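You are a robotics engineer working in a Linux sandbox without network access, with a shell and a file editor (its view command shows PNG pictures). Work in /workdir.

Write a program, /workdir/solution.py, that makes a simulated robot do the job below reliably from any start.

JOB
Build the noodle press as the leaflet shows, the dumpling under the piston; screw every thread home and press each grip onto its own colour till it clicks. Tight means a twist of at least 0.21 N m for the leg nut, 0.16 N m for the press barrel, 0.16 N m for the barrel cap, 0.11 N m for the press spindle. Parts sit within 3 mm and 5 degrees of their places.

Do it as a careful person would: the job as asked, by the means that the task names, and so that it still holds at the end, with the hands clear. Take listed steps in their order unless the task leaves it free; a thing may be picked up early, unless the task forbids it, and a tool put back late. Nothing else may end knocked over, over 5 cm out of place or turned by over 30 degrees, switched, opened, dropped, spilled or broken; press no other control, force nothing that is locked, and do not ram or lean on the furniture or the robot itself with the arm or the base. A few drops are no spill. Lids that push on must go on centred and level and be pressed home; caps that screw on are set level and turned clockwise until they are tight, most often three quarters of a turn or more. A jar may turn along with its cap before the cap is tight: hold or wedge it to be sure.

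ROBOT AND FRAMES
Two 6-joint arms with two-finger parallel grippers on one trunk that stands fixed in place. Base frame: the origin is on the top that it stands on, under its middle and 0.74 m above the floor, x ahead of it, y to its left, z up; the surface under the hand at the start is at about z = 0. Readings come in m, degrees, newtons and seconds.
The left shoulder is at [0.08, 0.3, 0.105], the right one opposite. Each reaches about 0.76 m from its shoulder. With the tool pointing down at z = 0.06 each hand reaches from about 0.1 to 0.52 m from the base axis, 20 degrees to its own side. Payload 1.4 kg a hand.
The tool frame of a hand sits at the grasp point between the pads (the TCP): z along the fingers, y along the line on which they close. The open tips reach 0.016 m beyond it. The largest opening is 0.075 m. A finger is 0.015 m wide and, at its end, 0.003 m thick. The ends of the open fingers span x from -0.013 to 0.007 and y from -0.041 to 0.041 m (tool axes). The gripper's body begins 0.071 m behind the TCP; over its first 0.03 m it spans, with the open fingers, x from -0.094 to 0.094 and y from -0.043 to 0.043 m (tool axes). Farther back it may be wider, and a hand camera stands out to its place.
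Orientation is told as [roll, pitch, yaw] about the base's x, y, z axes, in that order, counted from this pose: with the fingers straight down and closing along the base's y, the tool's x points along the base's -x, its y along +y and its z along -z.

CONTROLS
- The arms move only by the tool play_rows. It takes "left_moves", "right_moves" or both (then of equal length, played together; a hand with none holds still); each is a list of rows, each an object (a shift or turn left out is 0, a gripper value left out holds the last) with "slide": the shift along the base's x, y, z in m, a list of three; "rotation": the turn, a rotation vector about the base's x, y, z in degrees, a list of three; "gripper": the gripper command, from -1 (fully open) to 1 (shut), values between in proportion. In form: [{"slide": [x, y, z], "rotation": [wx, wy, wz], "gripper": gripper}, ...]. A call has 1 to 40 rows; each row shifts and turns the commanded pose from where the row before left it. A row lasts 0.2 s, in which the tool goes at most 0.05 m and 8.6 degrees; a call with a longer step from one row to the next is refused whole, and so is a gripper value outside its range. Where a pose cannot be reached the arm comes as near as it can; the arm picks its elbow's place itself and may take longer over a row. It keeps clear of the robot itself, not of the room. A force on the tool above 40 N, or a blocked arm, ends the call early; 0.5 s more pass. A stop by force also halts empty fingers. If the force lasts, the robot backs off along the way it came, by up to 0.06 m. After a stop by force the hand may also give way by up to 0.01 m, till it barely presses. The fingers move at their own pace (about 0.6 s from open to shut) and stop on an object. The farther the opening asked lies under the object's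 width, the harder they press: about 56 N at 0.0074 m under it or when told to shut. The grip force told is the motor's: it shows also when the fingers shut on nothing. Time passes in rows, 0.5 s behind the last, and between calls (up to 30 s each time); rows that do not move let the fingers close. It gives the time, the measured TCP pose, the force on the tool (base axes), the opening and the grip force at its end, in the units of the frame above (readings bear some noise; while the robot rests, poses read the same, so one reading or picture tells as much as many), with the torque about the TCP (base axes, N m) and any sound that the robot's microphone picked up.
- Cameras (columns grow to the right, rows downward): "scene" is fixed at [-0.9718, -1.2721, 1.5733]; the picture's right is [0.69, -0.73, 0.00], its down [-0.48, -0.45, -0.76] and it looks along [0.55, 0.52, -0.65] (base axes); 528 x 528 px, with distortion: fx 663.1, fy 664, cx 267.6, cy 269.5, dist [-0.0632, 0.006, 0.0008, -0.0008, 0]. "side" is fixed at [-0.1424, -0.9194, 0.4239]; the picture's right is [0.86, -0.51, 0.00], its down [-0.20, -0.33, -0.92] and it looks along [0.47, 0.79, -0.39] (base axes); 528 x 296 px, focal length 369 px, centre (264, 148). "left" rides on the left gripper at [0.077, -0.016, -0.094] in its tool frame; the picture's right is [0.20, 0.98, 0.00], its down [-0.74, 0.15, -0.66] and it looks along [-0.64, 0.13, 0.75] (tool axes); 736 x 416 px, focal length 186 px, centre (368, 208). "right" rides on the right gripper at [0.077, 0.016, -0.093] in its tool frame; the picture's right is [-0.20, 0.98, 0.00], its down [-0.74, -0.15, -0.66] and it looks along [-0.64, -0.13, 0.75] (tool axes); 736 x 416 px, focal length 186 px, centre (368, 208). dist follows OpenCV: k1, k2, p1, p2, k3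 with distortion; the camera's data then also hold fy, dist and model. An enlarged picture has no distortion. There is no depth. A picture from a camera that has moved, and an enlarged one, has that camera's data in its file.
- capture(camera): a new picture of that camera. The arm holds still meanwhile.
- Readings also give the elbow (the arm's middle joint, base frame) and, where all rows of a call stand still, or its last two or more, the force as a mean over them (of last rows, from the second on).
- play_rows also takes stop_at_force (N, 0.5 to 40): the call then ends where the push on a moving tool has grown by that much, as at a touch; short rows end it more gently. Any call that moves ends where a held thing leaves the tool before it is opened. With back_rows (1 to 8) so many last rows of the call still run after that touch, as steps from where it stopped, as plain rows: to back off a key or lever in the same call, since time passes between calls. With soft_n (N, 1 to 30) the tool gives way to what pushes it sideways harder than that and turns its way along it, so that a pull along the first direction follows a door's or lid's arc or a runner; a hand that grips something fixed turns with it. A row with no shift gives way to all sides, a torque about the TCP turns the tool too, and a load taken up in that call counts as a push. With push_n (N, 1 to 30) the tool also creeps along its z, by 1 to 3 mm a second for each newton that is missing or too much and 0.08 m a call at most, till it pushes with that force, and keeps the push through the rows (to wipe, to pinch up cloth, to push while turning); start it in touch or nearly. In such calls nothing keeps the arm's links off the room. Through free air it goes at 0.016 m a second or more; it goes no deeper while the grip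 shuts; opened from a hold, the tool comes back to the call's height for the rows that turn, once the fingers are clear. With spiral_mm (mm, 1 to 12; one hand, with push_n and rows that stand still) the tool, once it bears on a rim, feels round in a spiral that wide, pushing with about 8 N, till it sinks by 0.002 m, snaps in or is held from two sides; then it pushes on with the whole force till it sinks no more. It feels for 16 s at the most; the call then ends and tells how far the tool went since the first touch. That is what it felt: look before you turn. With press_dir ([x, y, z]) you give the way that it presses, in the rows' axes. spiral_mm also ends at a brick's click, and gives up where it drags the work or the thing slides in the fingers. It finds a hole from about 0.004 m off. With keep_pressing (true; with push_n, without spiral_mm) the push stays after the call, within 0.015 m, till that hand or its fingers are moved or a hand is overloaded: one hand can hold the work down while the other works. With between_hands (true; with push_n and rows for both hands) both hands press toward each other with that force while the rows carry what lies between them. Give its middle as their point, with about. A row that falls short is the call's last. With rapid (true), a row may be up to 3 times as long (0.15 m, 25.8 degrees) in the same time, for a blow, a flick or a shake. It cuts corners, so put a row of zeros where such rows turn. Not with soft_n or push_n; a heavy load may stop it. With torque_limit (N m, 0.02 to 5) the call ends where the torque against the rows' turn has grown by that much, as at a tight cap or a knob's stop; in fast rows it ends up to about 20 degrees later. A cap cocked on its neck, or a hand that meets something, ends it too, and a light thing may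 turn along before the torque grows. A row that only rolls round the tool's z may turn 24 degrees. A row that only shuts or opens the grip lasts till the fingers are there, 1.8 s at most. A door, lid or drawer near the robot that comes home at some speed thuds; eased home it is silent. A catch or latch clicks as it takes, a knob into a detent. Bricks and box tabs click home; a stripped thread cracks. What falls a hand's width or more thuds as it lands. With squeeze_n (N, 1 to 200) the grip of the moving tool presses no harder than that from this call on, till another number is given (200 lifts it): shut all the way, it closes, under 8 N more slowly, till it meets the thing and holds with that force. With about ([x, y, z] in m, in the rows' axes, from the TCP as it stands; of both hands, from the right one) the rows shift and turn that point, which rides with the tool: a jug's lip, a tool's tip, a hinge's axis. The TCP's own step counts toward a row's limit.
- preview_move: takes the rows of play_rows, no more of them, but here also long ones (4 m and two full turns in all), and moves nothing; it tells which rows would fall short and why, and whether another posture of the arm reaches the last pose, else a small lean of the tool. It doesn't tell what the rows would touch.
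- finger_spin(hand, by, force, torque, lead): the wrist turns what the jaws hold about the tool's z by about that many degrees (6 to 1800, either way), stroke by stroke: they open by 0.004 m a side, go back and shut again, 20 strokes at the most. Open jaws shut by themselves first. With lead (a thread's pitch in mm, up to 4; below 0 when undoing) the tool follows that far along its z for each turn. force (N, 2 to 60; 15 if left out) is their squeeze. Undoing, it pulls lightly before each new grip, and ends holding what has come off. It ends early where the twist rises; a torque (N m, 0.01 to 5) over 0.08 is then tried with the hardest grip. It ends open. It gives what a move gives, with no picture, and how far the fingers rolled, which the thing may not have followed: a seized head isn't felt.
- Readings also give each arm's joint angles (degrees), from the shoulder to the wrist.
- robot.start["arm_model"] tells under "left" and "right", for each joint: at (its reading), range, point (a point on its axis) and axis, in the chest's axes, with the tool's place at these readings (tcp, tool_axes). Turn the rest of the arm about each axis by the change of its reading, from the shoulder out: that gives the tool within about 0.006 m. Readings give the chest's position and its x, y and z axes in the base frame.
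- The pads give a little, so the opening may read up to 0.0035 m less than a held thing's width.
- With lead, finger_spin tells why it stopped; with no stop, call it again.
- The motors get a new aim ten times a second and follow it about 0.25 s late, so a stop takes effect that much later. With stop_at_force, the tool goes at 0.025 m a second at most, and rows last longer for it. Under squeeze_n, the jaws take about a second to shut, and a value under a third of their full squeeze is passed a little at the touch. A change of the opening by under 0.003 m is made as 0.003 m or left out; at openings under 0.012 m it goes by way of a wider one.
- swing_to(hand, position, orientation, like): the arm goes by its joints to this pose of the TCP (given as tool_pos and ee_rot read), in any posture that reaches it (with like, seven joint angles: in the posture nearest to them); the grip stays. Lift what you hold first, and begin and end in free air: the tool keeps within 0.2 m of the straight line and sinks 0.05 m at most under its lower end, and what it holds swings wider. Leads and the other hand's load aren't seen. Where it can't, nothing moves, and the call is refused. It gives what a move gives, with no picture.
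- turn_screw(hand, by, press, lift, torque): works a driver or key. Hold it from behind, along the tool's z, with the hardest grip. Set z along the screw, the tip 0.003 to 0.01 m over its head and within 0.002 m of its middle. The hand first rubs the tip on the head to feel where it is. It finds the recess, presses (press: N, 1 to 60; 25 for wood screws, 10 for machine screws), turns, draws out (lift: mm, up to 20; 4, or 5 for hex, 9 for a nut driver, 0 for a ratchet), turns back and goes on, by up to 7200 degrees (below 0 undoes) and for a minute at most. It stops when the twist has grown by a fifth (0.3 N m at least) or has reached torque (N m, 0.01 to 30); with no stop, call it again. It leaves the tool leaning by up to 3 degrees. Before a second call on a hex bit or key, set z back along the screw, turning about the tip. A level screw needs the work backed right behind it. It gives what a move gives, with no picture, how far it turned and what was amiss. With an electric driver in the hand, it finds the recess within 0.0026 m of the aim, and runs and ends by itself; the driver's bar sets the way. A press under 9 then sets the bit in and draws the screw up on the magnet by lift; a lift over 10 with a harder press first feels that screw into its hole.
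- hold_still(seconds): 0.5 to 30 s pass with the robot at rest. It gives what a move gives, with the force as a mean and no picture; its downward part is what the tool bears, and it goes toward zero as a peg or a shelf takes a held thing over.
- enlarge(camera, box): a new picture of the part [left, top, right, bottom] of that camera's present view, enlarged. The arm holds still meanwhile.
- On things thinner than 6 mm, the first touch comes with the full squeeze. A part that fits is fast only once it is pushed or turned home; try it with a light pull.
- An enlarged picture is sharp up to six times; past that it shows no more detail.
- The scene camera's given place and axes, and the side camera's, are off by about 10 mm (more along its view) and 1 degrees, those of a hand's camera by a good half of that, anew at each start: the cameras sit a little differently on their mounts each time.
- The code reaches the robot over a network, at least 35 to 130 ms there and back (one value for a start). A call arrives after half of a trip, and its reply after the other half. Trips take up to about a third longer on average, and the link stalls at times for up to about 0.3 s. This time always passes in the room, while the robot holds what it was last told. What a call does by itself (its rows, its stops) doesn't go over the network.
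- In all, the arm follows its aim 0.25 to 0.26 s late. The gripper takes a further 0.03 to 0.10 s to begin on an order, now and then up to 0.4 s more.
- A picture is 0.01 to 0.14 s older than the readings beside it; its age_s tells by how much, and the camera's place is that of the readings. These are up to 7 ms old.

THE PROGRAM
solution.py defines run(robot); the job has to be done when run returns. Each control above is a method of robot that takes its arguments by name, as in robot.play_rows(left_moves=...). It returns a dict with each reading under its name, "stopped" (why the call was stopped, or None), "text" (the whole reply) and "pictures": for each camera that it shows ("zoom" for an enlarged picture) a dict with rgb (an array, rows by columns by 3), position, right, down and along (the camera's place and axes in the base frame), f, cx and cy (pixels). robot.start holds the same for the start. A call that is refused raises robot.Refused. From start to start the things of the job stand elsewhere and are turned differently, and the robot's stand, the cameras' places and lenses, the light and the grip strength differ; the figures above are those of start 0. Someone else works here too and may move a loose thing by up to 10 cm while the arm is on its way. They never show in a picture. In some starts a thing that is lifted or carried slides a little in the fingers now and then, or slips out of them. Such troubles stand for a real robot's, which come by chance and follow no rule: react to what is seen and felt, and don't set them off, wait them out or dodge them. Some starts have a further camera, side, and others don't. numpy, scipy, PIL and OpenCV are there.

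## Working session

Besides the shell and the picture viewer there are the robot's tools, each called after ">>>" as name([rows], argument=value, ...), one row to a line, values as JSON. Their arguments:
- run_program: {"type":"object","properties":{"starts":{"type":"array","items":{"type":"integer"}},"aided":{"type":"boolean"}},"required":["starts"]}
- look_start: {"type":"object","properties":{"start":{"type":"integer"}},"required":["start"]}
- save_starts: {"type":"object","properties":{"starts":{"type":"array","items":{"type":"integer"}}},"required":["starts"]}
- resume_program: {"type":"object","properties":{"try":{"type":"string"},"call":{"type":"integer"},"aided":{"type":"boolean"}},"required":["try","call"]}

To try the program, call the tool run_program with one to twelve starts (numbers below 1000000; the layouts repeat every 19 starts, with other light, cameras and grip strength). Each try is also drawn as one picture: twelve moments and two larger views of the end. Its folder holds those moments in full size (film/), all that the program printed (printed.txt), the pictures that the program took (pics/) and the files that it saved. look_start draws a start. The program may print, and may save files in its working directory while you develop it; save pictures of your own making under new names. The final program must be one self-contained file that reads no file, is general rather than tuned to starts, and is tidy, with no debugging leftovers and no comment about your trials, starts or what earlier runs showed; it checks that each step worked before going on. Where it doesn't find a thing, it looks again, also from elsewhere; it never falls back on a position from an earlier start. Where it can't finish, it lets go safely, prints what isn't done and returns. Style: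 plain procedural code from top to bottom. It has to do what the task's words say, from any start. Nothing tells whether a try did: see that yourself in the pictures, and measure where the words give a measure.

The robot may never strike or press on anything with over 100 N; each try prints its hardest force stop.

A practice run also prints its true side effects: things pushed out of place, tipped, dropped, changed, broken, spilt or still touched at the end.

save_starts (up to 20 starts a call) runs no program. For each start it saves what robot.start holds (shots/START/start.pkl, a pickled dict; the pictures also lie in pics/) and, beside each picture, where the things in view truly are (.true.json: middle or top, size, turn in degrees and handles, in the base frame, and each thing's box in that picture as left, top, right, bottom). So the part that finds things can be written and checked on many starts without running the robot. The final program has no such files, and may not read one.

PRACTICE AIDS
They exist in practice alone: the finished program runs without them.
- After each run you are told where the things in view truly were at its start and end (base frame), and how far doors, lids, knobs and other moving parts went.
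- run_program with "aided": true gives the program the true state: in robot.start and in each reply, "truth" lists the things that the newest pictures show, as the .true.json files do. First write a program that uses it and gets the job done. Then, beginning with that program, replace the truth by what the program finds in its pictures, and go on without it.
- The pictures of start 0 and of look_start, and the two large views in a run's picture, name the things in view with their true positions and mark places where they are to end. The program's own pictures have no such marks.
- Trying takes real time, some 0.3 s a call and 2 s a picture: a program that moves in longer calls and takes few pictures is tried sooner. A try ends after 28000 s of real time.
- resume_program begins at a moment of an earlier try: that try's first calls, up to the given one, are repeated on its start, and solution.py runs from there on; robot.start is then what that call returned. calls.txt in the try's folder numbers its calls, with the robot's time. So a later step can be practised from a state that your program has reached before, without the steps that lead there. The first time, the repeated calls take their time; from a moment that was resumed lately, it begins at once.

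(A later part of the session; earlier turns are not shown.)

```bash
cd /workdir && cat src/p6_finding.py
```

```text
# ---------------------------------------------------------------- looking and finding

LOOSE_PARTS = ("rack", "plate", "dish", "barrel", "cap", "die", "piston", "dumpling",
               "nut 1", "nut 2", "nut 3", "red grip", "green grip")
TIPS = {  # by how many degrees a part is tipped as it usually rests on the table, and as it may after a fall
    "dish": (0, 180), "leg": (90, 0), "plate": (0, 180), "nut": (0, 90, 180), "die": (0, 90, 180), "barrel": (0, 98, 180),
    "dumpling": (0, 90), "piston": (0, 90, 129), "cap": (0, 90, 138, 180), "spindle": (90, -90),
    "red grip": (90, 0, 180), "green grip": (90, 0, 180)}
FIRST_LOOKS = ((38, 0.24, 0.21, 14, 0), (0, 0.24, 0.21, 14, 0), (60, 0.19, 0.17, 6, 15), (20, 0.33, 0.2, 16, 50))
WIDE = {"f": 186, "centre": np.array([367.5, 207.5]), "size": np.array([736, 416])}
BOTH_WAYS = np.vstack([np.eye(3), -np.eye(3)])
LEAFLET_PLACES = np.stack(np.meshgrid(np.arange(0.42, 0.66, 0.008), np.arange(-0.5, 0.5, 0.008), 0), axis=-1).reshape(-1, 3)


def photograph(side):
    shot = order("capture", camera=side)["pictures"][side]
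    if "table" not in arms[side]:
        arms[side]["table"] = table_colour(side, shot)
    return prepare(side, shot)


def close_up(side, points, margin=1.25):
    """An enlarged picture that holds these world points; None where they are out of view."""
    seen = apply(inverse(where(side + " camera")), points)
    pixels = np.clip(pixels_of(WIDE, seen[seen[:, 2] > 0.02]), -40, WIDE["size"] + 40)
    if not inside(WIDE, pixels).any():
        return None
    low, high = pixels.min(axis=0), pixels.max(axis=0)
    half = WIDE["size"] / 2 * np.clip(margin * ((high - low) / WIDE["size"]).max(), 1 / 6, 0.9)
    centre = np.clip((low + high) / 2, half, WIDE["size"] - half)
    box = [int(value) for value in np.r_[centre - half, centre + half]]
    return prepare(side, order("enlarge", camera=side, box=box)["pictures"]["zoom"])


def corners_of(name):
    return apply(where(name), parts[name]["corners"])


def ground_under(side, f, centre, pixels, height=0.0):
    """Where the rays through these pixels meet a level plane; far away for those that don't."""
    camera = where(side + " camera")
    rays = np.concatenate([(pixels - centre) / f, np.ones(pixels.shape[:-1] + (1,))], axis=-1) @ camera[:3, :3].T
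    return camera[:3, 3] + rays * (camera[2, 3] - height) / np.maximum(-rays[..., 2:], 0.05)


def in_work_area(points):
    return (points[..., 0] > -0.1) & (points[..., 0] < 0.68) & (np.abs(points[..., 1]) < 0.8)


def coarse_pixels(rgb):
    rows, columns = np.mgrid[2:rgb.shape[0]:4, 2:rgb.shape[1]:4]
    return np.dstack([columns, rows])


def table_colour(side, shot):
    pixels = coarse_pixels(shot["rgb"]).reshape(-1, 2)
    ground = ground_under(side, shot["f"], np.array([shot["cx"], shot["cy"]]), pixels)
    colours = hues(shot["rgb"])[pixels[:, 1], pixels[:, 0]]
    colours = colours[(ground[:, 0] > 0.1) & (ground[:, 0] < 0.45) & (np.abs(ground[:, 1]) < 0.45)]
    return np.median(colours[colours[:, 2] > np.percentile(colours[:, 2], 90) - 0.6], axis=0)


def open_view(picture, skip=()):
    """The pixels that show neither the robot nor a known part."""
    side, pixels = picture["side"], coarse_pixels(picture["rgb"])
    ground = ground_under(side, picture["f"], picture["centre"], pixels.reshape(-1, 2), -0.002)
    eye = where(side + " camera")[:3, 3]
    covered = hidden_by_robot(side, eye, ground) | hidden_by_parts(eye, ground, skip)
    covered = cv2.resize(covered.reshape(pixels.shape[:2]).astype(np.uint8), picture["size"], interpolation=cv2.INTER_NEAREST)
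    return cv2.dilate(covered, np.ones((5, 5))) == 0


def silhouette(model, frame, picture):
    mask = np.zeros(picture["size"][::-1], np.uint8)
    seen = inverse(where(picture["side"] + " camera")) @ frame
    for hull in model["hulls"]:
        pixels = np.clip(pixels_of(picture, apply(seen, hull)), -4000, 4000)
        cv2.fillConvexPoly(mask, cv2.convexHull((pixels * 4).astype(np.int32)), 1, shift=2)
    return mask


def on_table(name, turned_so):
    """The pose in which a part that is turned so touches the table, with its middle over the origin."""
    model = SHAPES[kind_of(name)]
    frame = turned_so @ pose(-model["middle"])
    return raised(-apply(frame, model["corners"])[:, 2].min()) @ frame


def resting_poses(name, fallen):
    """The ways in which a part can lie on the table, each with the angle by which it is tipped."""
    repeats, poses = SHAPES[kind_of(name)]["repeats"], []
    for tip in TIPS.get(kind_of(name), (0,))[:None if fallen else 1]:
        period = 360 if tip % 180 else 360 / repeats if repeats else 1
        poses += [(tip, spin(2, yaw * DEG) @ on_table(name, spin(0, tip * DEG))) for yaw in np.arange(0, period, 15)]
    return poses


def match_blob(name, picture, blob, view, fallen):
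    """For each way that the part can rest: how well its outline can cover a blob of pixels, and at which pose."""
    model, side = SHAPES[kind_of(name)], picture["side"]
    moments = cv2.moments(blob, True)
    middle = np.array([moments["m10"], moments["m01"]]) / moments["m00"]
    best = {}
    for tip, frame in resting_poses(name, fallen):
        height = apply(frame, model["middle"])[2]
        ground = ground_under(side, picture["f"], picture["centre"], middle, height)
        frame, overlap = pose(ground - height * UP) @ frame, 0.0
        for _ in range(3):
            drawn = silhouette(model, frame, picture) & view
            own = cv2.moments(drawn, True)
            if not 0.4 < own["m00"] / moments["m00"] < 3:
                break
            shared = cv2.countNonZero(drawn & blob)
            overlap = shared / (own["m00"] + moments["m00"] - shared)
            if overlap > best.get(tip, [0])[0]:
                best[tip] = overlap, frame, tip
            own_middle = np.array([own["m10"], own["m01"]]) / own["m00"]
            frame = pose(ground - ground_under(side, picture["f"], picture["centre"], own_middle, height)) @ frame
    return list(best.values())


def blobs_of(picture, colour, view):
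    mask = picture["masks"]["warm" if colour == "red" else colour].astype(np.uint8) & view
    mask = cv2.morphologyEx(cv2.morphologyEx(mask, cv2.MORPH_CLOSE, np.ones((3, 3))), cv2.MORPH_OPEN, np.ones((3, 3)))
    for contour in cv2.findContours(mask, cv2.RETR_EXTERNAL, cv2.CHAIN_APPROX_SIMPLE)[0]:
        ground = ground_under(picture["side"], picture["f"], picture["centre"], contour[:, 0].mean(axis=0), 0.015)
        near = length(ground - where(picture["side"] + " camera")[:3, 3]) < 0.6
        if cv2.contourArea(contour) > 25 and near and in_work_area(ground) and ("leaflet" in parts or ground[0] < 0.44):
            blob = cv2.drawContours(np.zeros_like(mask), [contour], 0, 1, -1) & view
            if picture["masks"][colour][blob > 0].mean() > 0.4:
                yield blob


def shows_colour(model, frame, picture):
    """Whether a fair share of what the part would cover at this pose has its colour."""
    masks = picture["masks"] | {"pale": ~(picture["masks"]["warm"] | picture["masks"]["green"])}
    covered = masks[model["colour"]][silhouette(model, frame, picture) > 0]
    return covered.sum() > 0.2 * len(covered)


def try_part(name, frame, picture, unevenness=0):
    """Fits a part that is not yet known, starting at a guessed pose, and leaves the belief as it was."""
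    before = belief["cover"].copy()
    add_part(name, frame, FIXED)
    sideways = 3 + 40 * parts[name]["radius"] + deviations_of(name, picture["side"] + " camera")[:3].max() / MM
    uneven = np.maximum(unevenness, (1.5, 5) if name == "dumpling" else (0.05, 0.05))
    loosen(name, spread(sideways, *uneven, 7))
    result = best_fit(name, picture, 2)
    fitted, eye = frame @ nudge(result["change"]) if result else frame, where(picture["side"] + " camera")[:3, 3]
    hidden = name != "base" and hidden_by_parts(eye, apply(fitted, [parts[name]["middle"]]), [name])[0]
    if hidden or not shows_colour(parts[name], fitted, picture):
        result = None
    result = result and result | {"name": name, "frame": frame, "loosened": belief["cover"]}
    del parts[name]
    belief["cover"] = before
    return result


def adopt(results):
    """Takes in the best of the tried parts if it matches well enough."""
    best = max(filter(None, results), key=lambda result: result["match"], default=None)
    if not best or best["match"] < 0.55 or best["extent"] < 250:
        return False
    add_part(best["name"], best["frame"], FIXED)
    belief["cover"] = best["loosened"]
    absorb(*best["update"])
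    return True


def spot_parts(picture, wanted, fallen=False):
    """Looks for these parts by colour and outline, and takes in those that a close-up bears out."""
    side = picture["side"]
    for colour in ("dark", "brown", "red", "brass", "green", "pale"):
        missing = [name for name in wanted if name not in parts and SHAPES[kind_of(name)]["colour"] == colour]
        view = open_view(picture).astype(np.uint8) if missing else None
        for blob in blobs_of(picture, colour, view) if missing else ():
            names = {kind_of(name): name for name in missing[::-1] if name not in parts}.values()
            guesses = [(name, *rest) for name in names for rest in match_blob(name, picture, blob, view, fallen) if rest[0] > 0.45]
            if not guesses:
                continue
            name, _, frame, _ = max(guesses, key=lambda guess: guess[1])
            zoomed = close_up(side, apply(frame, SHAPES[kind_of(name)]["corners"]), 1.5) or picture
            results = []
            for name, _, frame, tip in guesses:
                middle = pose(apply(frame, SHAPES[kind_of(name)]["middle"]))
                for yaw in (0, np.pi) if tip % 180 or name == "rack" else (0,):
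                    results.append(try_part(name, middle @ spin(2, yaw) @ inverse(middle) @ frame, zoomed, 6 * fallen))
            adopt(results)


def vote_for_leaflet(picture):
    """The leaflet stands where a sheet of its size is full of lines and has bare surroundings."""
    across, up = np.meshgrid(np.linspace(-0.235, 0.235, 17), np.linspace(-0.07, 1.07, 11))
    on_sheet = ((np.abs(across) < 0.21) & (up > 0) & (up < 1)).ravel()
    sheet = np.dstack([np.where(up > 0, 0.157, 0.3) * up, across, 0.266 * np.maximum(up, 0)]).reshape(-1, 3)
    seen = apply(inverse(where(picture["side"] + " camera")), LEAFLET_PLACES[:, None] + sheet)
    pixels = pixels_of(picture, seen)
    spots = spots_of(picture, pixels)
    busy = picture["distances"].min(axis=0)[spots] < 0.011 * picture["f"] / seen[..., 2]
    shown = inside(picture, pixels) & open_view(picture)[spots]
    rig["votes"] = rig.get("votes", 0) + (shown * np.where(on_sheet, busy - 0.5, 0.4 - 1.2 * busy)).sum(axis=1)


def place_leaflet():
    if "leaflet" not in parts and np.max(rig.get("votes", 0)) > 100:
        add_part("leaflet", pose(LEAFLET_PLACES[np.argmax(rig["votes"])]), spread(6, 1, 0.5, 1))


def fill_rack(picture):
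    """Finds the legs and the spindle in the rack, whichever way round the rack and the spindle's bar stand."""
    if "rack" not in parts or "spindle" in parts or rig.get("rack filled"):
        return
    zoomed = close_up(picture["side"], np.vstack([corners_of("rack"), corners_of("rack") + 0.08 * UP]), 1.1) or picture
    rack = belief["value"]["rack"]
    guesses = [(way, way @ pose([0, RACK_SLOTS[3] * MM, 6 * MM]) @ bar)
               for way in rack @ spin(2, np.array([0, np.pi])) for bar in spin(2, np.array([0, np.pi]))]
    scores = [pin_colours(zoomed, spindle) for _, spindle in guesses]
    if max(scores) > 1.0:
        way, spindle = guesses[np.argmax(scores)]
        believe("rack", way, spread(2, 0.05, 0.05, 1))
        add_part("spindle", inverse(way) @ spindle, spread(1, 0.2, 1, 2), "rack")
        for number, y in enumerate(RACK_SLOTS[:3], 1):
            add_part(f"leg {number}", pose([0, y * MM, 6 * MM]), spread(1, 0.2, 0.3, 2), "rack")
        rig["rack filled"] = True
        track_all(zoomed, ["rack"])


def pin_colours(picture, spindle):
    """From 0 to 2: how much red and green shows where a spindle at this pose has its red and its green pin."""
    total = 0.0
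    for colour, x in PIN_X.items():
        seen = apply(inverse(where(picture["side"] + " camera")) @ spindle, np.array([(x, 0, z) for z in range(62, 78)]) * MM)
        pixels = pixels_of(picture, seen)
        off = cv2.distanceTransform((~picture["masks"][colour]).astype(np.uint8), cv2.DIST_L2, 3)[spots_of(picture, pixels)]
        total += np.mean(inside(picture, pixels) & (off < 4 * MM * picture["f"] / seen[:, 2]))
    return total


def note_mat(picture):
    """Keeps the green places on the table in mind, so as to set nothing down on the mat."""
    pixels = coarse_pixels(picture["rgb"])[picture["masks"]["green"][2::4, 2::4] & open_view(picture)[2::4, 2::4]]
    ground = ground_under(picture["side"], picture["f"], picture["centre"], pixels)
    near = length(ground - where(picture["side"] + " camera")[:3, 3]) < 0.55
    rig["mat"] = np.unique(np.vstack([rig["mat"], ground[near].round(2)]), axis=0)


def look_round(side, wanted, fallen=False):
    """One wide picture: corrects the belief and looks for what is missing."""
    picture = photograph(side)
    for name, match in track_all(picture).items():
        if match is not None and belief["parent"][name] is None and name not in ("base", "rack", "leaflet"):
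            rig["misses"][name] = rig["misses"].get(name, 0) + 1 if match < 0.3 else 0
            if rig["misses"][name] > 1:
                rig["misses"][name] = 0
                lose(name)
    if "leaflet" not in parts:
        vote_for_leaflet(picture)
        place_leaflet()
    spot_parts(picture, wanted, fallen)
    fill_rack(picture)
    note_mat(picture)
    return picture


def posture(side, swing, reach, height, tilt, roll):
    """Joint readings for a tool swung inward, reaching out, tilted outward and rolled inward by so much."""
    inward = -DEG if side == "left" else DEG
    tool = pose(ROOT[side] * [1, 1, 0]) @ spin(2, swing * inward) @ pose([reach, 0, height])
    return joints_for(side, tool @ spin(1, -tilt * DEG) @ spin(2, roll * inward) @ DOWNWARD)


def park(side):
    """Swings an arm out of the other's way."""
    home = posture(side, -60, 0.22, 0.24, 22, 0)
    return length(arms[side]["joints"] - home) < 6 * DEG or travel(side, home)


def viewpoints(side, target, distances, elevations=(35, 85)):
    """Joint readings, with room around the arm, at which its camera sees the target clear of its fingers."""
    def some(low, high):
        return chance.uniform(low, high, 5000)

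    eyes = pose(target) @ spin(2, some(-np.pi, np.pi)) @ spin(1, (90 - some(*elevations)) * DEG) @ raised(some(*distances))
    cameras = eyes @ DOWNWARD @ spin(2, some(-np.pi, np.pi)) @ spin(0, -some(14, 28) * DEG) @ spin(1, some(-20, 20) * DEG)
    joints = joints_for(side, cameras @ inverse(belief["value"][side + " camera"]))
    joints = joints[joint_room(joints) > 4 * DEG][:300]
    return joints[room_at(side, joints) > TRAVEL_ROOM + 0.007]


def glimpse_base(side):
    """Takes the base for the dark blob that fits it best, as a rough first guess."""
    picture = photograph(side)
    view = open_view(picture, rig["done"]).astype(np.uint8)
    guesses = [rest[:2] for blob in blobs_of(picture, "dark", view) if blob.sum() > 1500
               for rest in match_blob("base", picture, blob, view, False)]
    overlap, frame = max(guesses, key=lambda guess: guess[0], default=(0, None))
    return frame if overlap > 0.6 else None


def find_base():
    """Looks about until it has the base in a close view, and tells which arm saw it."""
    for view in FIRST_LOOKS:
        for side in SIDES:
            park(OTHER[side])
            rough = glimpse_base(side) if travel(side, posture(side, *view)) else None
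            if rough is None:
                continue
            side = "left" if rough[1, 3] > 0 else "right"
            park(OTHER[side])
            choices = viewpoints(side, rough[:3, 3], (0.24, 0.32), (50, 85))
            if not len(choices) or not travel(side, choices[np.argmin(length(choices[:, 4:]))]):
                continue
            rough = glimpse_base(side)
            if rough is not None:
                picture = close_up(side, apply(rough, SHAPES["base"]["corners"]), 1.3)
                rough = pose(rough[:3, 3]) @ spin(2, heading(rig["last seen"].get("base", rough)))
                if adopt([try_part("base", rough @ spin(2, yaw * DEG), picture) for yaw in range(-54, 60, 12)]):
                    return side
    raise Trouble("the base was not found")


def calibrate(side):
    """Learns an arm's errors by looking at the base from postures that differ as much as they can."""
    park(OTHER[side])
    choices = np.vstack([viewpoints(side, middle_of("base"), (0.2, 0.42), (30, 85)) for _ in range(2)])
    choices = choices[(np.abs(choices[:, 4]) < 45 * DEG) & (np.abs(choices[:, 5]) < 95 * DEG)]
    seen = []
    for number in range(8):
        if not len(choices):
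            break
        if number:
            apart = length(choices[:, None] - np.array(seen)).min(axis=1)
            index = np.argmin(np.abs(apart - 0.3 * number))
        else:
            index = np.argmin(length(choices - arms[side]["joints"]) if "table" in arms[side] else length(choices[:, 4:]))
        seen.append(choices[index])
        if travel(side, choices[index]):
            wide = photograph(side)
            zoomed = close_up(side, corners_of("base"), 1.2) or wide
            for picture in (wide, zoomed):
                if number == 0:
                    doubt_arm(side)
                    doubt("base", spread(40, 0, 0, 4) * (not arms[OTHER[side]].get("calibrated")))
                track("base", picture)
            vote_for_leaflet(wide)
    arms[side]["calibrated"] = True


def well_seen(side, joints, cells):
    """Which places on the table the camera sees near, steeply and clear of the fingers at these joint readings."""
    cameras = true_chain(side, joints)[..., 6, :, :] @ belief["value"][side + " camera"]
    seen = apply(inverse(cameras), cells)
    pixels = pixels_of(WIDE, seen)
    clear = inside(WIDE, pixels, 25) & (pixels[..., 1] < 165 + 0.5 * np.maximum(np.abs(pixels[..., 0] - 368) - 110, 0))
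    return clear * np.clip((cameras[..., 2:3, 3] / length(seen) - 0.45) / 0.25, 0, 1)


def explore(wanted, centre, reach, views, fallen=False):
    """Looks over the table, first within that reach of the centre, till all the wanted parts are found."""
    cells = np.stack(np.meshgrid(np.arange(-0.04, 0.66, 0.04), np.arange(-0.76, 0.78, 0.04), 0), axis=-1).reshape(-1, 3)
    worth = 1 / (1 + (length(cells - centre) / reach) ** 6)
    if "leaflet" in parts:
        worth *= distance_to(parts["leaflet"], apply(inverse(where("leaflet")), cells + 0.01 * UP)) > 0
    side = "left" if centre[1] > 0 else "right"
    for _ in range(views):
        if all(name in parts for name in wanted):
            return True
        crowd = (length(cells[:, None] - cells) < 0.12) @ worth * chance.uniform(0.7, 1, len(cells))
        target = cells[np.argmax(crowd * worth * np.where((cells[:, 1] > 0) == (side == "left"), 2, 1))]
        if abs(target[1]) > 0.06 or chance.random() < 0.3:
            side = "left" if target[1] > 0 else "right"
        park(OTHER[side])
        choices = viewpoints(side, target, (0.2, 0.4), (40, 88))
        if len(choices):
            gains = well_seen(side, choices, cells) @ worth / (1 + 0.3 * length(choices - arms[side]["joints"]))
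            if travel(side, choices[np.argmax(gains)]):
                look_round(side, [name for name in wanted if fallen or name in LOOSE_PARTS], fallen)
                eye = where(side + " camera")[:3, 3]
                worth *= 1 - 0.8 * well_seen(side, arms[side]["joints"], cells) * ~hidden_by_parts(eye, cells)
        worth[length(cells - target) < 0.06] *= 0.5
    return all(name in parts for name in wanted)


def ledges(centre):
    """The places round the centre, on and close beside the known things, where a fallen part may have come to lie."""
    steps = np.arange(-0.16, 0.16, 0.004)
    points = np.stack(np.meshgrid(steps, steps, np.arange(0, 0.12, 0.002)), axis=-1) + centre * [1, 1, 0]
    room = np.full(points.shape[:3], 9.0)
    for name, model in parts.items():
        near = length(points - middle_of(name)) < model["radius"] + 0.03
        room[near] = np.minimum(room[near], distance_to(model, apply(inverse(where(name)), points[near])))
    solid_here = room < 1.3 * MM
    solid_here[..., 0] = room[..., :8].min(axis=-1) < 0.03
    covered = np.any([solid_here[..., above:above - 9] for above in range(1, 9)], axis=0)
    return points[:, :, :-9][solid_here[..., :-9] & ~covered]


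def strange_edges(picture):
    """The picture without the edges that the robot and the known parts account for."""
    known = (~open_view(picture, parts)).astype(np.uint8)
    for name in [name for name in parts if parts[name]["edges"]]:
        samples, seen = visible_edges(name, picture)[0], inverse(where(picture["side"] + " camera")) @ where(name)
        ends = [pixels_of(picture, apply(seen, samples[:, :3] + share * samples[:, 3:])) for share in (-0.5, 0.5)]
        cv2.polylines(known, list(np.stack(ends, axis=1).round().astype(np.int32)), False, 1, 5)
    return picture | {"distances": edge_maps(picture["edges"] & (known == 0), picture["angle"])}


def likely_rests(name, picture, spots):
    """The poses at these spots in which the part would account for most of the picture's strange edges."""
    model, camera, strange = SHAPES[kind_of(name)], where(picture["side"] + " camera"), strange_edges(picture)
    off_colour, guesses = colour_distances(picture, name), []
    for _, rest in resting_poses(name, True):
        seen = inverse(camera) @ pose(spots.mean(axis=0)) @ rest
        samples = outline(model, inverse(seen)[:3, 3])[0]
        samples = samples[~behind_part(model, inverse(seen)[:3, 3], samples[:, :3])]
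        samples = samples[::1 + len(samples) // 80]
        _, normals, spacing, scale, _ = project_edges(picture, seen, samples)
        pixels = pixels_of(picture, apply(inverse(camera), apply(rest, samples[:, :3]) + spots[:, None]))
        misses = edge_distances(strange, pixels, normals, off_colour) / scale / (1.2 * MM + 0.02 * model["radius"])
        scores = 1 / (1 + misses**2) @ spacing / spacing.sum()
        guesses.append((scores.max(), pose(spots[scores.argmax()]) @ rest))
    return sorted(guesses, key=lambda guess: -guess[0])[:4]


def comb(name, centre, views):
    """Looks for a fallen part by its edges alone, on and between the known things; tells whether it was found."""
    spots, side = ledges(centre), "left" if centre[1] > 0 else "right"
    tiles = np.unique((spots / 0.08).round(), axis=0, return_inverse=True)[1].ravel()
    tiles = [spots[tiles == number] for number in np.unique(tiles)]
    tiles.sort(key=lambda tile: length(tile.mean(axis=0) - centre))
    park(OTHER[side])
    for view in range(views if tiles else 0):
        choices = viewpoints(side, spots.mean(axis=0), (0.18, 0.3), (35, 60) if view % 2 else (60, 88))
        if not len(choices) or not travel(side, choices[np.argmax(well_seen(side, choices, spots[::40]).sum(axis=1))]):
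            continue
        look_round(side, [name], True)
        for tile in tiles:
            if name not in parts and well_seen(side, arms[side]["joints"], tile).mean() > 0.2:
                picture = close_up(side, np.vstack([tile + way * SHAPES[kind_of(name)]["radius"] for way in BOTH_WAYS]), 1)
                guesses = likely_rests(name, picture, tile)
                adopt([try_part(name, frame, picture, 9) for score, frame in guesses if score > 0.45])
        if name in parts:
            return True
    return False


def wake(robot):
    """Takes the first readings and lifts both hands above everything that stands on the table."""
    rig.update({"robot": robot, "floor": 0.1, "unrest": 0.0, "done": [], "mat": np.zeros((0, 3)),
                "misses": {}, "last seen": {}, "last rest": {}, "base astray": False})
    for side in SIDES:
        doubt_arm(side)
    note_reading(robot.start)
    add_part("pole", pose(-ROOT["left"]), FIXED, "left root")
    for number, side in enumerate(SIDES, 1):
        add_part(f"mount {number}", raised(-ROOT[side][2]), FIXED, side + " root")
    for side in SIDES:
        start_afresh(side)
        swing = arms[side]["joints"][0] / DEG * (-1 if side == "left" else 1)
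        play(side, joint_line(arms[side]["joints"], posture(side, swing, 0.3, 0.2, 15, 0))[1:])


def take_stock():
    """Calibrates both arms and finds every part."""
    side = find_base()
    calibrate(side)
    calibrate(OTHER[side])
    place_leaflet()
    explore(LOOSE_PARTS + ("spindle",), middle_of("base") + [0.05, 0, 0], 0.45, 40)
    rig["floor"] = 0.0
```

```bash
cd /workdir && cat src/pa_job.py && cat runs/090_start13/trace.txt | cut -c1-200 | head -60 && cat runs/090_start13/matches.txt | grep -i dump | head -30
```

```text
# ---------------------------------------------------------------- the job

STEPS = (  # the leaflet's order: each part, what it goes on, and its seat's height there in mm
    ("dish", "base", 14), ("leg 1", "base", 14), ("leg 2", "base", 14), ("leg 3", "base", 14), ("plate", "base", 84.4),
    ("nut 1", "leg 1", 80.4), ("nut 2", "leg 2", 80.4), ("nut 3", "leg 3", 80.4), ("die", "plate", 10),
    ("barrel", "plate", 10), ("dumpling", "barrel", 3), ("piston", "barrel", 39), ("cap", "barrel", 68),
    ("spindle", "cap", 6), ("red grip", "spindle", 61.3), ("green grip", "spindle", 61.3))
PINCH_GAP = 0.06
PINCHED = 0.0364
HANDY = 1.7
ATTEMPTS = 12


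def seats_of(name, height):
    """The poses in its holder's frame at which the part is in place."""
    if "grip" in name:
        return pose([PIN_X[name.split()[0]] * MM, 0, height * MM]) @ likenesses(name)
    if "leg" not in name:
        return raised(height * MM) @ likenesses("nut" if name in ("spindle", "dumpling") else name)
    sockets = spin(2, LEG_ANGLES) @ pose([0.08, 0, height * MM])
    taken = [belief["value"][other][:2, 3] for other in rig["done"] if "leg" in other]
    return np.concatenate([socket @ likenesses(name) for socket in sockets
                           if all(length(socket[:2, 3] - place) > 0.03 for place in taken)])


def seat_under(name, holder, seats):
    """The seat on which the part sits, or in whose thread; None if it is elsewhere."""
    offsets = inverse(where(holder) @ seats) @ where(name)
    best = np.argmin(length(offsets[:, :3, 3]) + 0.01 * np.abs(heading(offsets)))
    centred = length(offsets[best, :2, 3]) < (4 if name in ("dish", "dumpling") else 2.5) * MM
    highest = ENTRIES[kind_of(name)][0] + (2.5 if name == "spindle" else 0.5) if kind_of(name) in THREADS else 10 if "grip" in name else 2.5
    entered = offsets[best, 2, 3] < highest * MM
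    return seats[best] if centred and entered and lean(offsets[best]) < 5 * DEG else None


def goals_of(name, holder, seats):
    """Where the hand has to take the part, from how far above it comes, and how far it then has to turn it."""
    mouth, release = ENTRIES[kind_of(name)][:2]
    sweep = {"nut": 30, "barrel": 60, "cap": 60, "spindle": 30}.get(kind_of(name), 0) * DEG
    return where(holder) @ seats @ raised(release * MM), (mouth - release + 12) * MM, sweep


def plan_from(name, frame, goals):
    """The plan to take the part to the goals, if it lay at this pose."""
    value, parent = belief["value"][name], belief["parent"][name]
    belief["value"][name], belief["parent"][name] = frame, None
    plan = plan_move(name, *goals)
    belief["value"][name], belief["parent"][name] = value, parent
    return plan


def nearest_arm(point):
    return "left" if point[1] > 0 else "right"


def handy_rests(name, goals, limit):
    """Poses on the table, each with those that look the same, from which the part can be taken handily to the goals."""
    places = free_places(name, [nearest_arm(middle_of(name)), nearest_arm(where("base")[:3, 3])])
    fallen = lean(where(name) @ likenesses(name)).min() > 25 * DEG
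    tips = [tip for tip in TIPS[kind_of(name)] if tip == 0 or fallen and tip * DEG < max(100 * DEG, lean(where(name)) + 0.3)]
    tips = tips or TIPS[kind_of(name)]
    for number, place in enumerate(places[:80:2]):
        rests = [frame for tip, frame in resting_poses(name, True) if tip == tips[number % len(tips)]]
        rest = rests[chance.integers(len(rests))]
        onward = plan_from(name, pose(place) @ rest, goals)
        if onward and onward["placing"] < min(limit, HANDY + 0.1 * number) and onward["cost"] < 2 * HANDY + 0.1 * number:
            leans = (0, -9, 9) if lean(rest) > 45 * DEG and name != "spindle" else (0,)
            frames = [pose(place) @ on_table(name, pose(axes=rest[:3, :3]) @ spin(0, one * DEG)) for one in leans]
            yield np.concatenate([frame @ likenesses(name) for frame in frames])


def plan_shift(name, goals, limit, depth=2):
    """A plan, with its poses, to set the part down where it can be taken on to the goals, if need be by more shifts."""
    plans, beyond_reach = [], []
    for _, frames in zip(range(10), handy_rests(name, goals, limit)):
        plan = plan_move(name, frames, 0.02)
        if plan and plan["cost"] < 2 * HANDY:
            return plan, frames
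        plans += [(plan, frames)] if plan else []
        beyond_reach.append(frames)
    if depth and beyond_reach and not plans:
        return plan_shift(name, (np.concatenate(beyond_reach[:3]), 0.02), np.inf, depth - 1)
    return min(plans, key=lambda one: one[0]["cost"], default=(None, None))


def bring(name, holder, seats):
    """Gets the part into a hand and over one of its seats; tells the arm and that seat."""
    plan = plan_move(name, *goals_of(name, holder, seats))
    for shifts in range(4):
        if plan and plan["cost"] + plan["placing"] < (3 + shifts) * HANDY and plan["placing"] < (1 + shifts / 2) * HANDY:
            break
        shift, frames = plan_shift(name, goals_of(name, holder, seats), plan["placing"] - 0.7 if plan else np.inf)
        if shift:
            take(name, shift)
            set_down(shift["side"], name, frames)
        elif plan:
            break
        else:
            rescue = plan_rescue(name)
            take(name, rescue)
            put_aside(rescue["side"], name)
        plan = plan_move(name, *goals_of(name, holder, seats))
    if plan is None:
        raise Trouble("no grasp was found")
    take(name, plan)
    if name == "dumpling" and lean(belief["value"][name]) < np.pi / 2:
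        turn_round(name)
    for _ in range(3):
        in_hand = belief["value"][name]
        seat = seats[hover(plan["side"], name, *goals_of(name, holder, seats))]
        look_at_fit(plan["side"], name, holder, seat)
        if length(twist_of(inverse(in_hand) @ belief["value"][name])[3:]) < 8 * DEG:
            break
    return plan["side"], seat


def plan_pinch(name):
    """The arm and the grasp with which a level hand has one finger over a grip and the other under the bar."""
    ways = spin(2, np.arange(0, 360, 7.5) * DEG)[:, None] @ spin(0, np.array([90, -90]) * DEG)
    grasps = (raised(10 * MM) @ ways @ pose(-PAD / 2)).reshape(-1, 4, 4)
    paths = pick_poses(name, where(name) @ grasps)[:3]
    costs = np.array([path_cost(side, paths) + crowding(side, paths, PINCH_GAP) for side in SIDES])
    costs += rig["unrest"] * chance.random(costs.shape)
    for arm, way in zip(*np.unravel_index(np.argsort(costs, axis=None)[:20], costs.shape)):
        if costs[arm, way] < np.inf and permitted(SIDES[arm], paths[::-1, way], PINCH_GAP):
            return SIDES[arm], grasps[way]
    raise Trouble("the hand can't get at it")


def press_home(name):
    """Squeezes a grip down its pin till it clicks, and with that hold makes sure that the spindle is still tight."""
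    side, grasp = plan_pinch(name)
    park(OTHER[side])
    set_gap(side, PINCH_GAP, squeeze_n=200)
    if not travel(side, joints_for(side, drawn_back(where(name) @ grasp, 0.05))):
        raise Trouble("the way to it is blocked")
    for back in (0.03, 0.0):
        if min(inspect(side, "spindle", name)) < SEEN - 0.1:
            confirm(side, name)
            raise Trouble("it does not show well")
        slide_to(side, drawn_back(where(name) @ grasp, back), 0.3)
        settle(side, drawn_back(where(name) @ grasp, back), 1 * MM + back / 30)
    set_gap(side, 0)
    if abs(arms[side]["gap"] - PINCHED) < 3 * MM:
        tighten(side, "spindle", 8 * NIP, 0.33)
    set_gap(side, PINCH_GAP)
    doubt(name, spread(0.1, 3, 0.5, 0))
    draw_back(side)
    confirm(side, name)
    if not rig["clicked"]:
        raise Trouble("it did not click")


def put_in(name, holder, seats):
    """Takes the part as far into its place as the hand can, and lets go; tells the arm."""
    rig["clicked"] = False
    side, seat = bring(name, holder, seats)
    if "grip" in name and wrong_way_round(side, holder):
        raise Trouble("the pins stand the other way round")
    if not enter(side, name, holder, seat):
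        raise Trouble("it did not go in")
    if name == "dumpling":
        settle(side, tool_for(name, where(holder) @ seat @ raised(ENTRIES[name][1] * MM)))
    let_go(side, name, holder)
    doubt("base", spread(0.4, 0, 0, 0.2))
    fall = miss_of(name, where(holder) @ seat)[2] / MM - ENTRIES[kind_of(name)][1]
    doubt(name, spread(3, max(1.5, 0.7 * fall), 2, 2))
    note_coaxial(name, holder, seat)
    if name == "dumpling":
        believe(name, seat, spread(2, 0.5, 0.5, 1), holder)
    if kind_of(name) not in THREADS:
        draw_back(side)
    confirm(side, name)
    return side


def find(name, holder, seats):
    """Looks for a part that is not where it was: where it may have dropped back or in, then all over the table."""
    last = rig["last seen"].get(name, where("base"))[:3, 3]
    seat = seats[np.argmin(length((where(holder) @ seats)[:, :3, 3] - last))]
    guesses = [(holder, seat @ raised(ENTRIES[kind_of(name)][1] * MM * (kind_of(name) in THREADS)))]
    rig["floor"] = 0.1
    for parent, frame in guesses + [rig["last rest"][name]] if name in rig["last rest"] else ():
        if name not in parts and length(((where(parent) @ frame)[:3, 3] - last)[:2]) < 0.04:
            add_part(name, frame, spread(2, 1, 1.5, 3), parent)
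            if look_from_elsewhere(nearest_arm(last), name) < SEEN + 0.15:
                del parts[name]
    if name in parts:
        return
    reach, views = 0.1 + 0.12 * rig["unrest"], round(2 + 5 * rig["unrest"])
    if not explore([name], last * [1, 1, 0], reach, views, fallen=True) and not comb(name, last * [1, 1, 0], 3):
        raise Trouble("it was not found")
    side = fresh_view(nearest_arm(middle_of(name)), name)
    match = inspect(side, name)[0] if side else 1.0
    if (inspect(side, name)[0] if side and wrong_way_round(side, name) else match) < SEEN + 0.1:
        del parts[name]
        raise Trouble("what was taken for it is something else")


def recover():
    """Frees both hands after a step that went wrong."""
    for side in SIDES:
        withdraw(side)
        for name in held_by(side):
            put_aside(side, name)


def install(name, holder, height):
    """Does one step of the leaflet, trying again after any trouble; tells whether it is done."""
    for attempt in range(ATTEMPTS):
        rig["unrest"] = 0.4 * attempt
        try:
            if attempt:
                recover()
            if "base" not in parts:
                rig["floor"] = 0.1
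                find_base()
            seats, side = seats_of(name, height), nearest_arm(middle_of("base"))
            if name not in parts:
                find(name, holder, seats)
            elif attempt and belief["parent"][name] == holder:
                doubt("base", spread(1.5, 0, 0, 0.7))
                doubt(name, spread(1, 1, 1, 2))
                look_from_elsewhere(side, name)
            rig["floor"] = 0.0
            if seat_under(name, holder, seats) is None:
                side = put_in(name, holder, seats)
            seat = seat_under(name, holder, seats)
            if seat is None:
                raise Trouble("it does not sit in its place")
            if kind_of(name) in THREADS:
                screw_home(side, name, holder, seat)
            if "grip" in name:
                press_home(name)
            rig["done"].append(name)
            return True
        except Exception as trouble:
            print(f"{name}: {trouble}")
    return False


def leave():
    """Sets down what is still held and takes both hands away from the press."""
    for _ in range(3):
        try:
            recover()
            if all([park(side) for side in SIDES]):
                return
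        except Exception as trouble:
            print(f"leaving: {trouble}")


def get_ready():
    """Takes stock, anew after any trouble; tells whether that worked."""
    for attempt in range(4):
        try:
            if attempt:
                recover()
            take_stock()
            return True
        except Exception as trouble:
            print(f"looking round: {trouble}")
    return False


def run(robot):
    wake(robot)
    for step in STEPS if get_ready() else ():
        if not install(*step) and "grip" not in step[0]:
            break
    leave()
    missing = [name for name, _, _ in STEPS if name not in rig["done"]]
    print("Not done: " + ", ".join(missing) if missing else "The press is built.")
  gauge [ 4.41 -9.86  0.53] OFF dumpling [-309. -223.   -1.]; median 1.0 missing: []
== [91] stock  sim 103 real 103 (waiting 83)
    gap asked 60.0 got 60.1 force 0.0 None
Traceback (most recent call last):
  File "/workdir/dev/harness.py", line 58, in run
    try: work(robot)
         ~~~~^^^^^^^
  File "solution.py", line 16, in work
    plan=plan_move('dumpling',frames,.02); eng.take('dumpling',plan); eng.set_down(plan['side'],'dumpling',frames)
                                           ~~~~~~~~^^^^^^^^^^^^^^^^^
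  File "/workdir/dev/traced.py", line 9, in g
    x=before(*a,**k) if before else None
      ~~~~~~^^^^^^^^
  File "/workdir/dev/traced.py", line 17, in <lambda>
    wrap('take',lambda name,plan: print(now(),'take',name,plan['side'],'cost %.2f placing %.2f tilt %.0f'%(plan['cost'],plan['placing'],lean(plan['grasp']@DOWNWARD)/DEG),where(name)[:3,3].round(3)))
                                                          ~~~~^^^^^^^^
TypeError: 'NoneType' object is not subscriptable
== [94] end  sim 109 real 105 (waiting 85)
```

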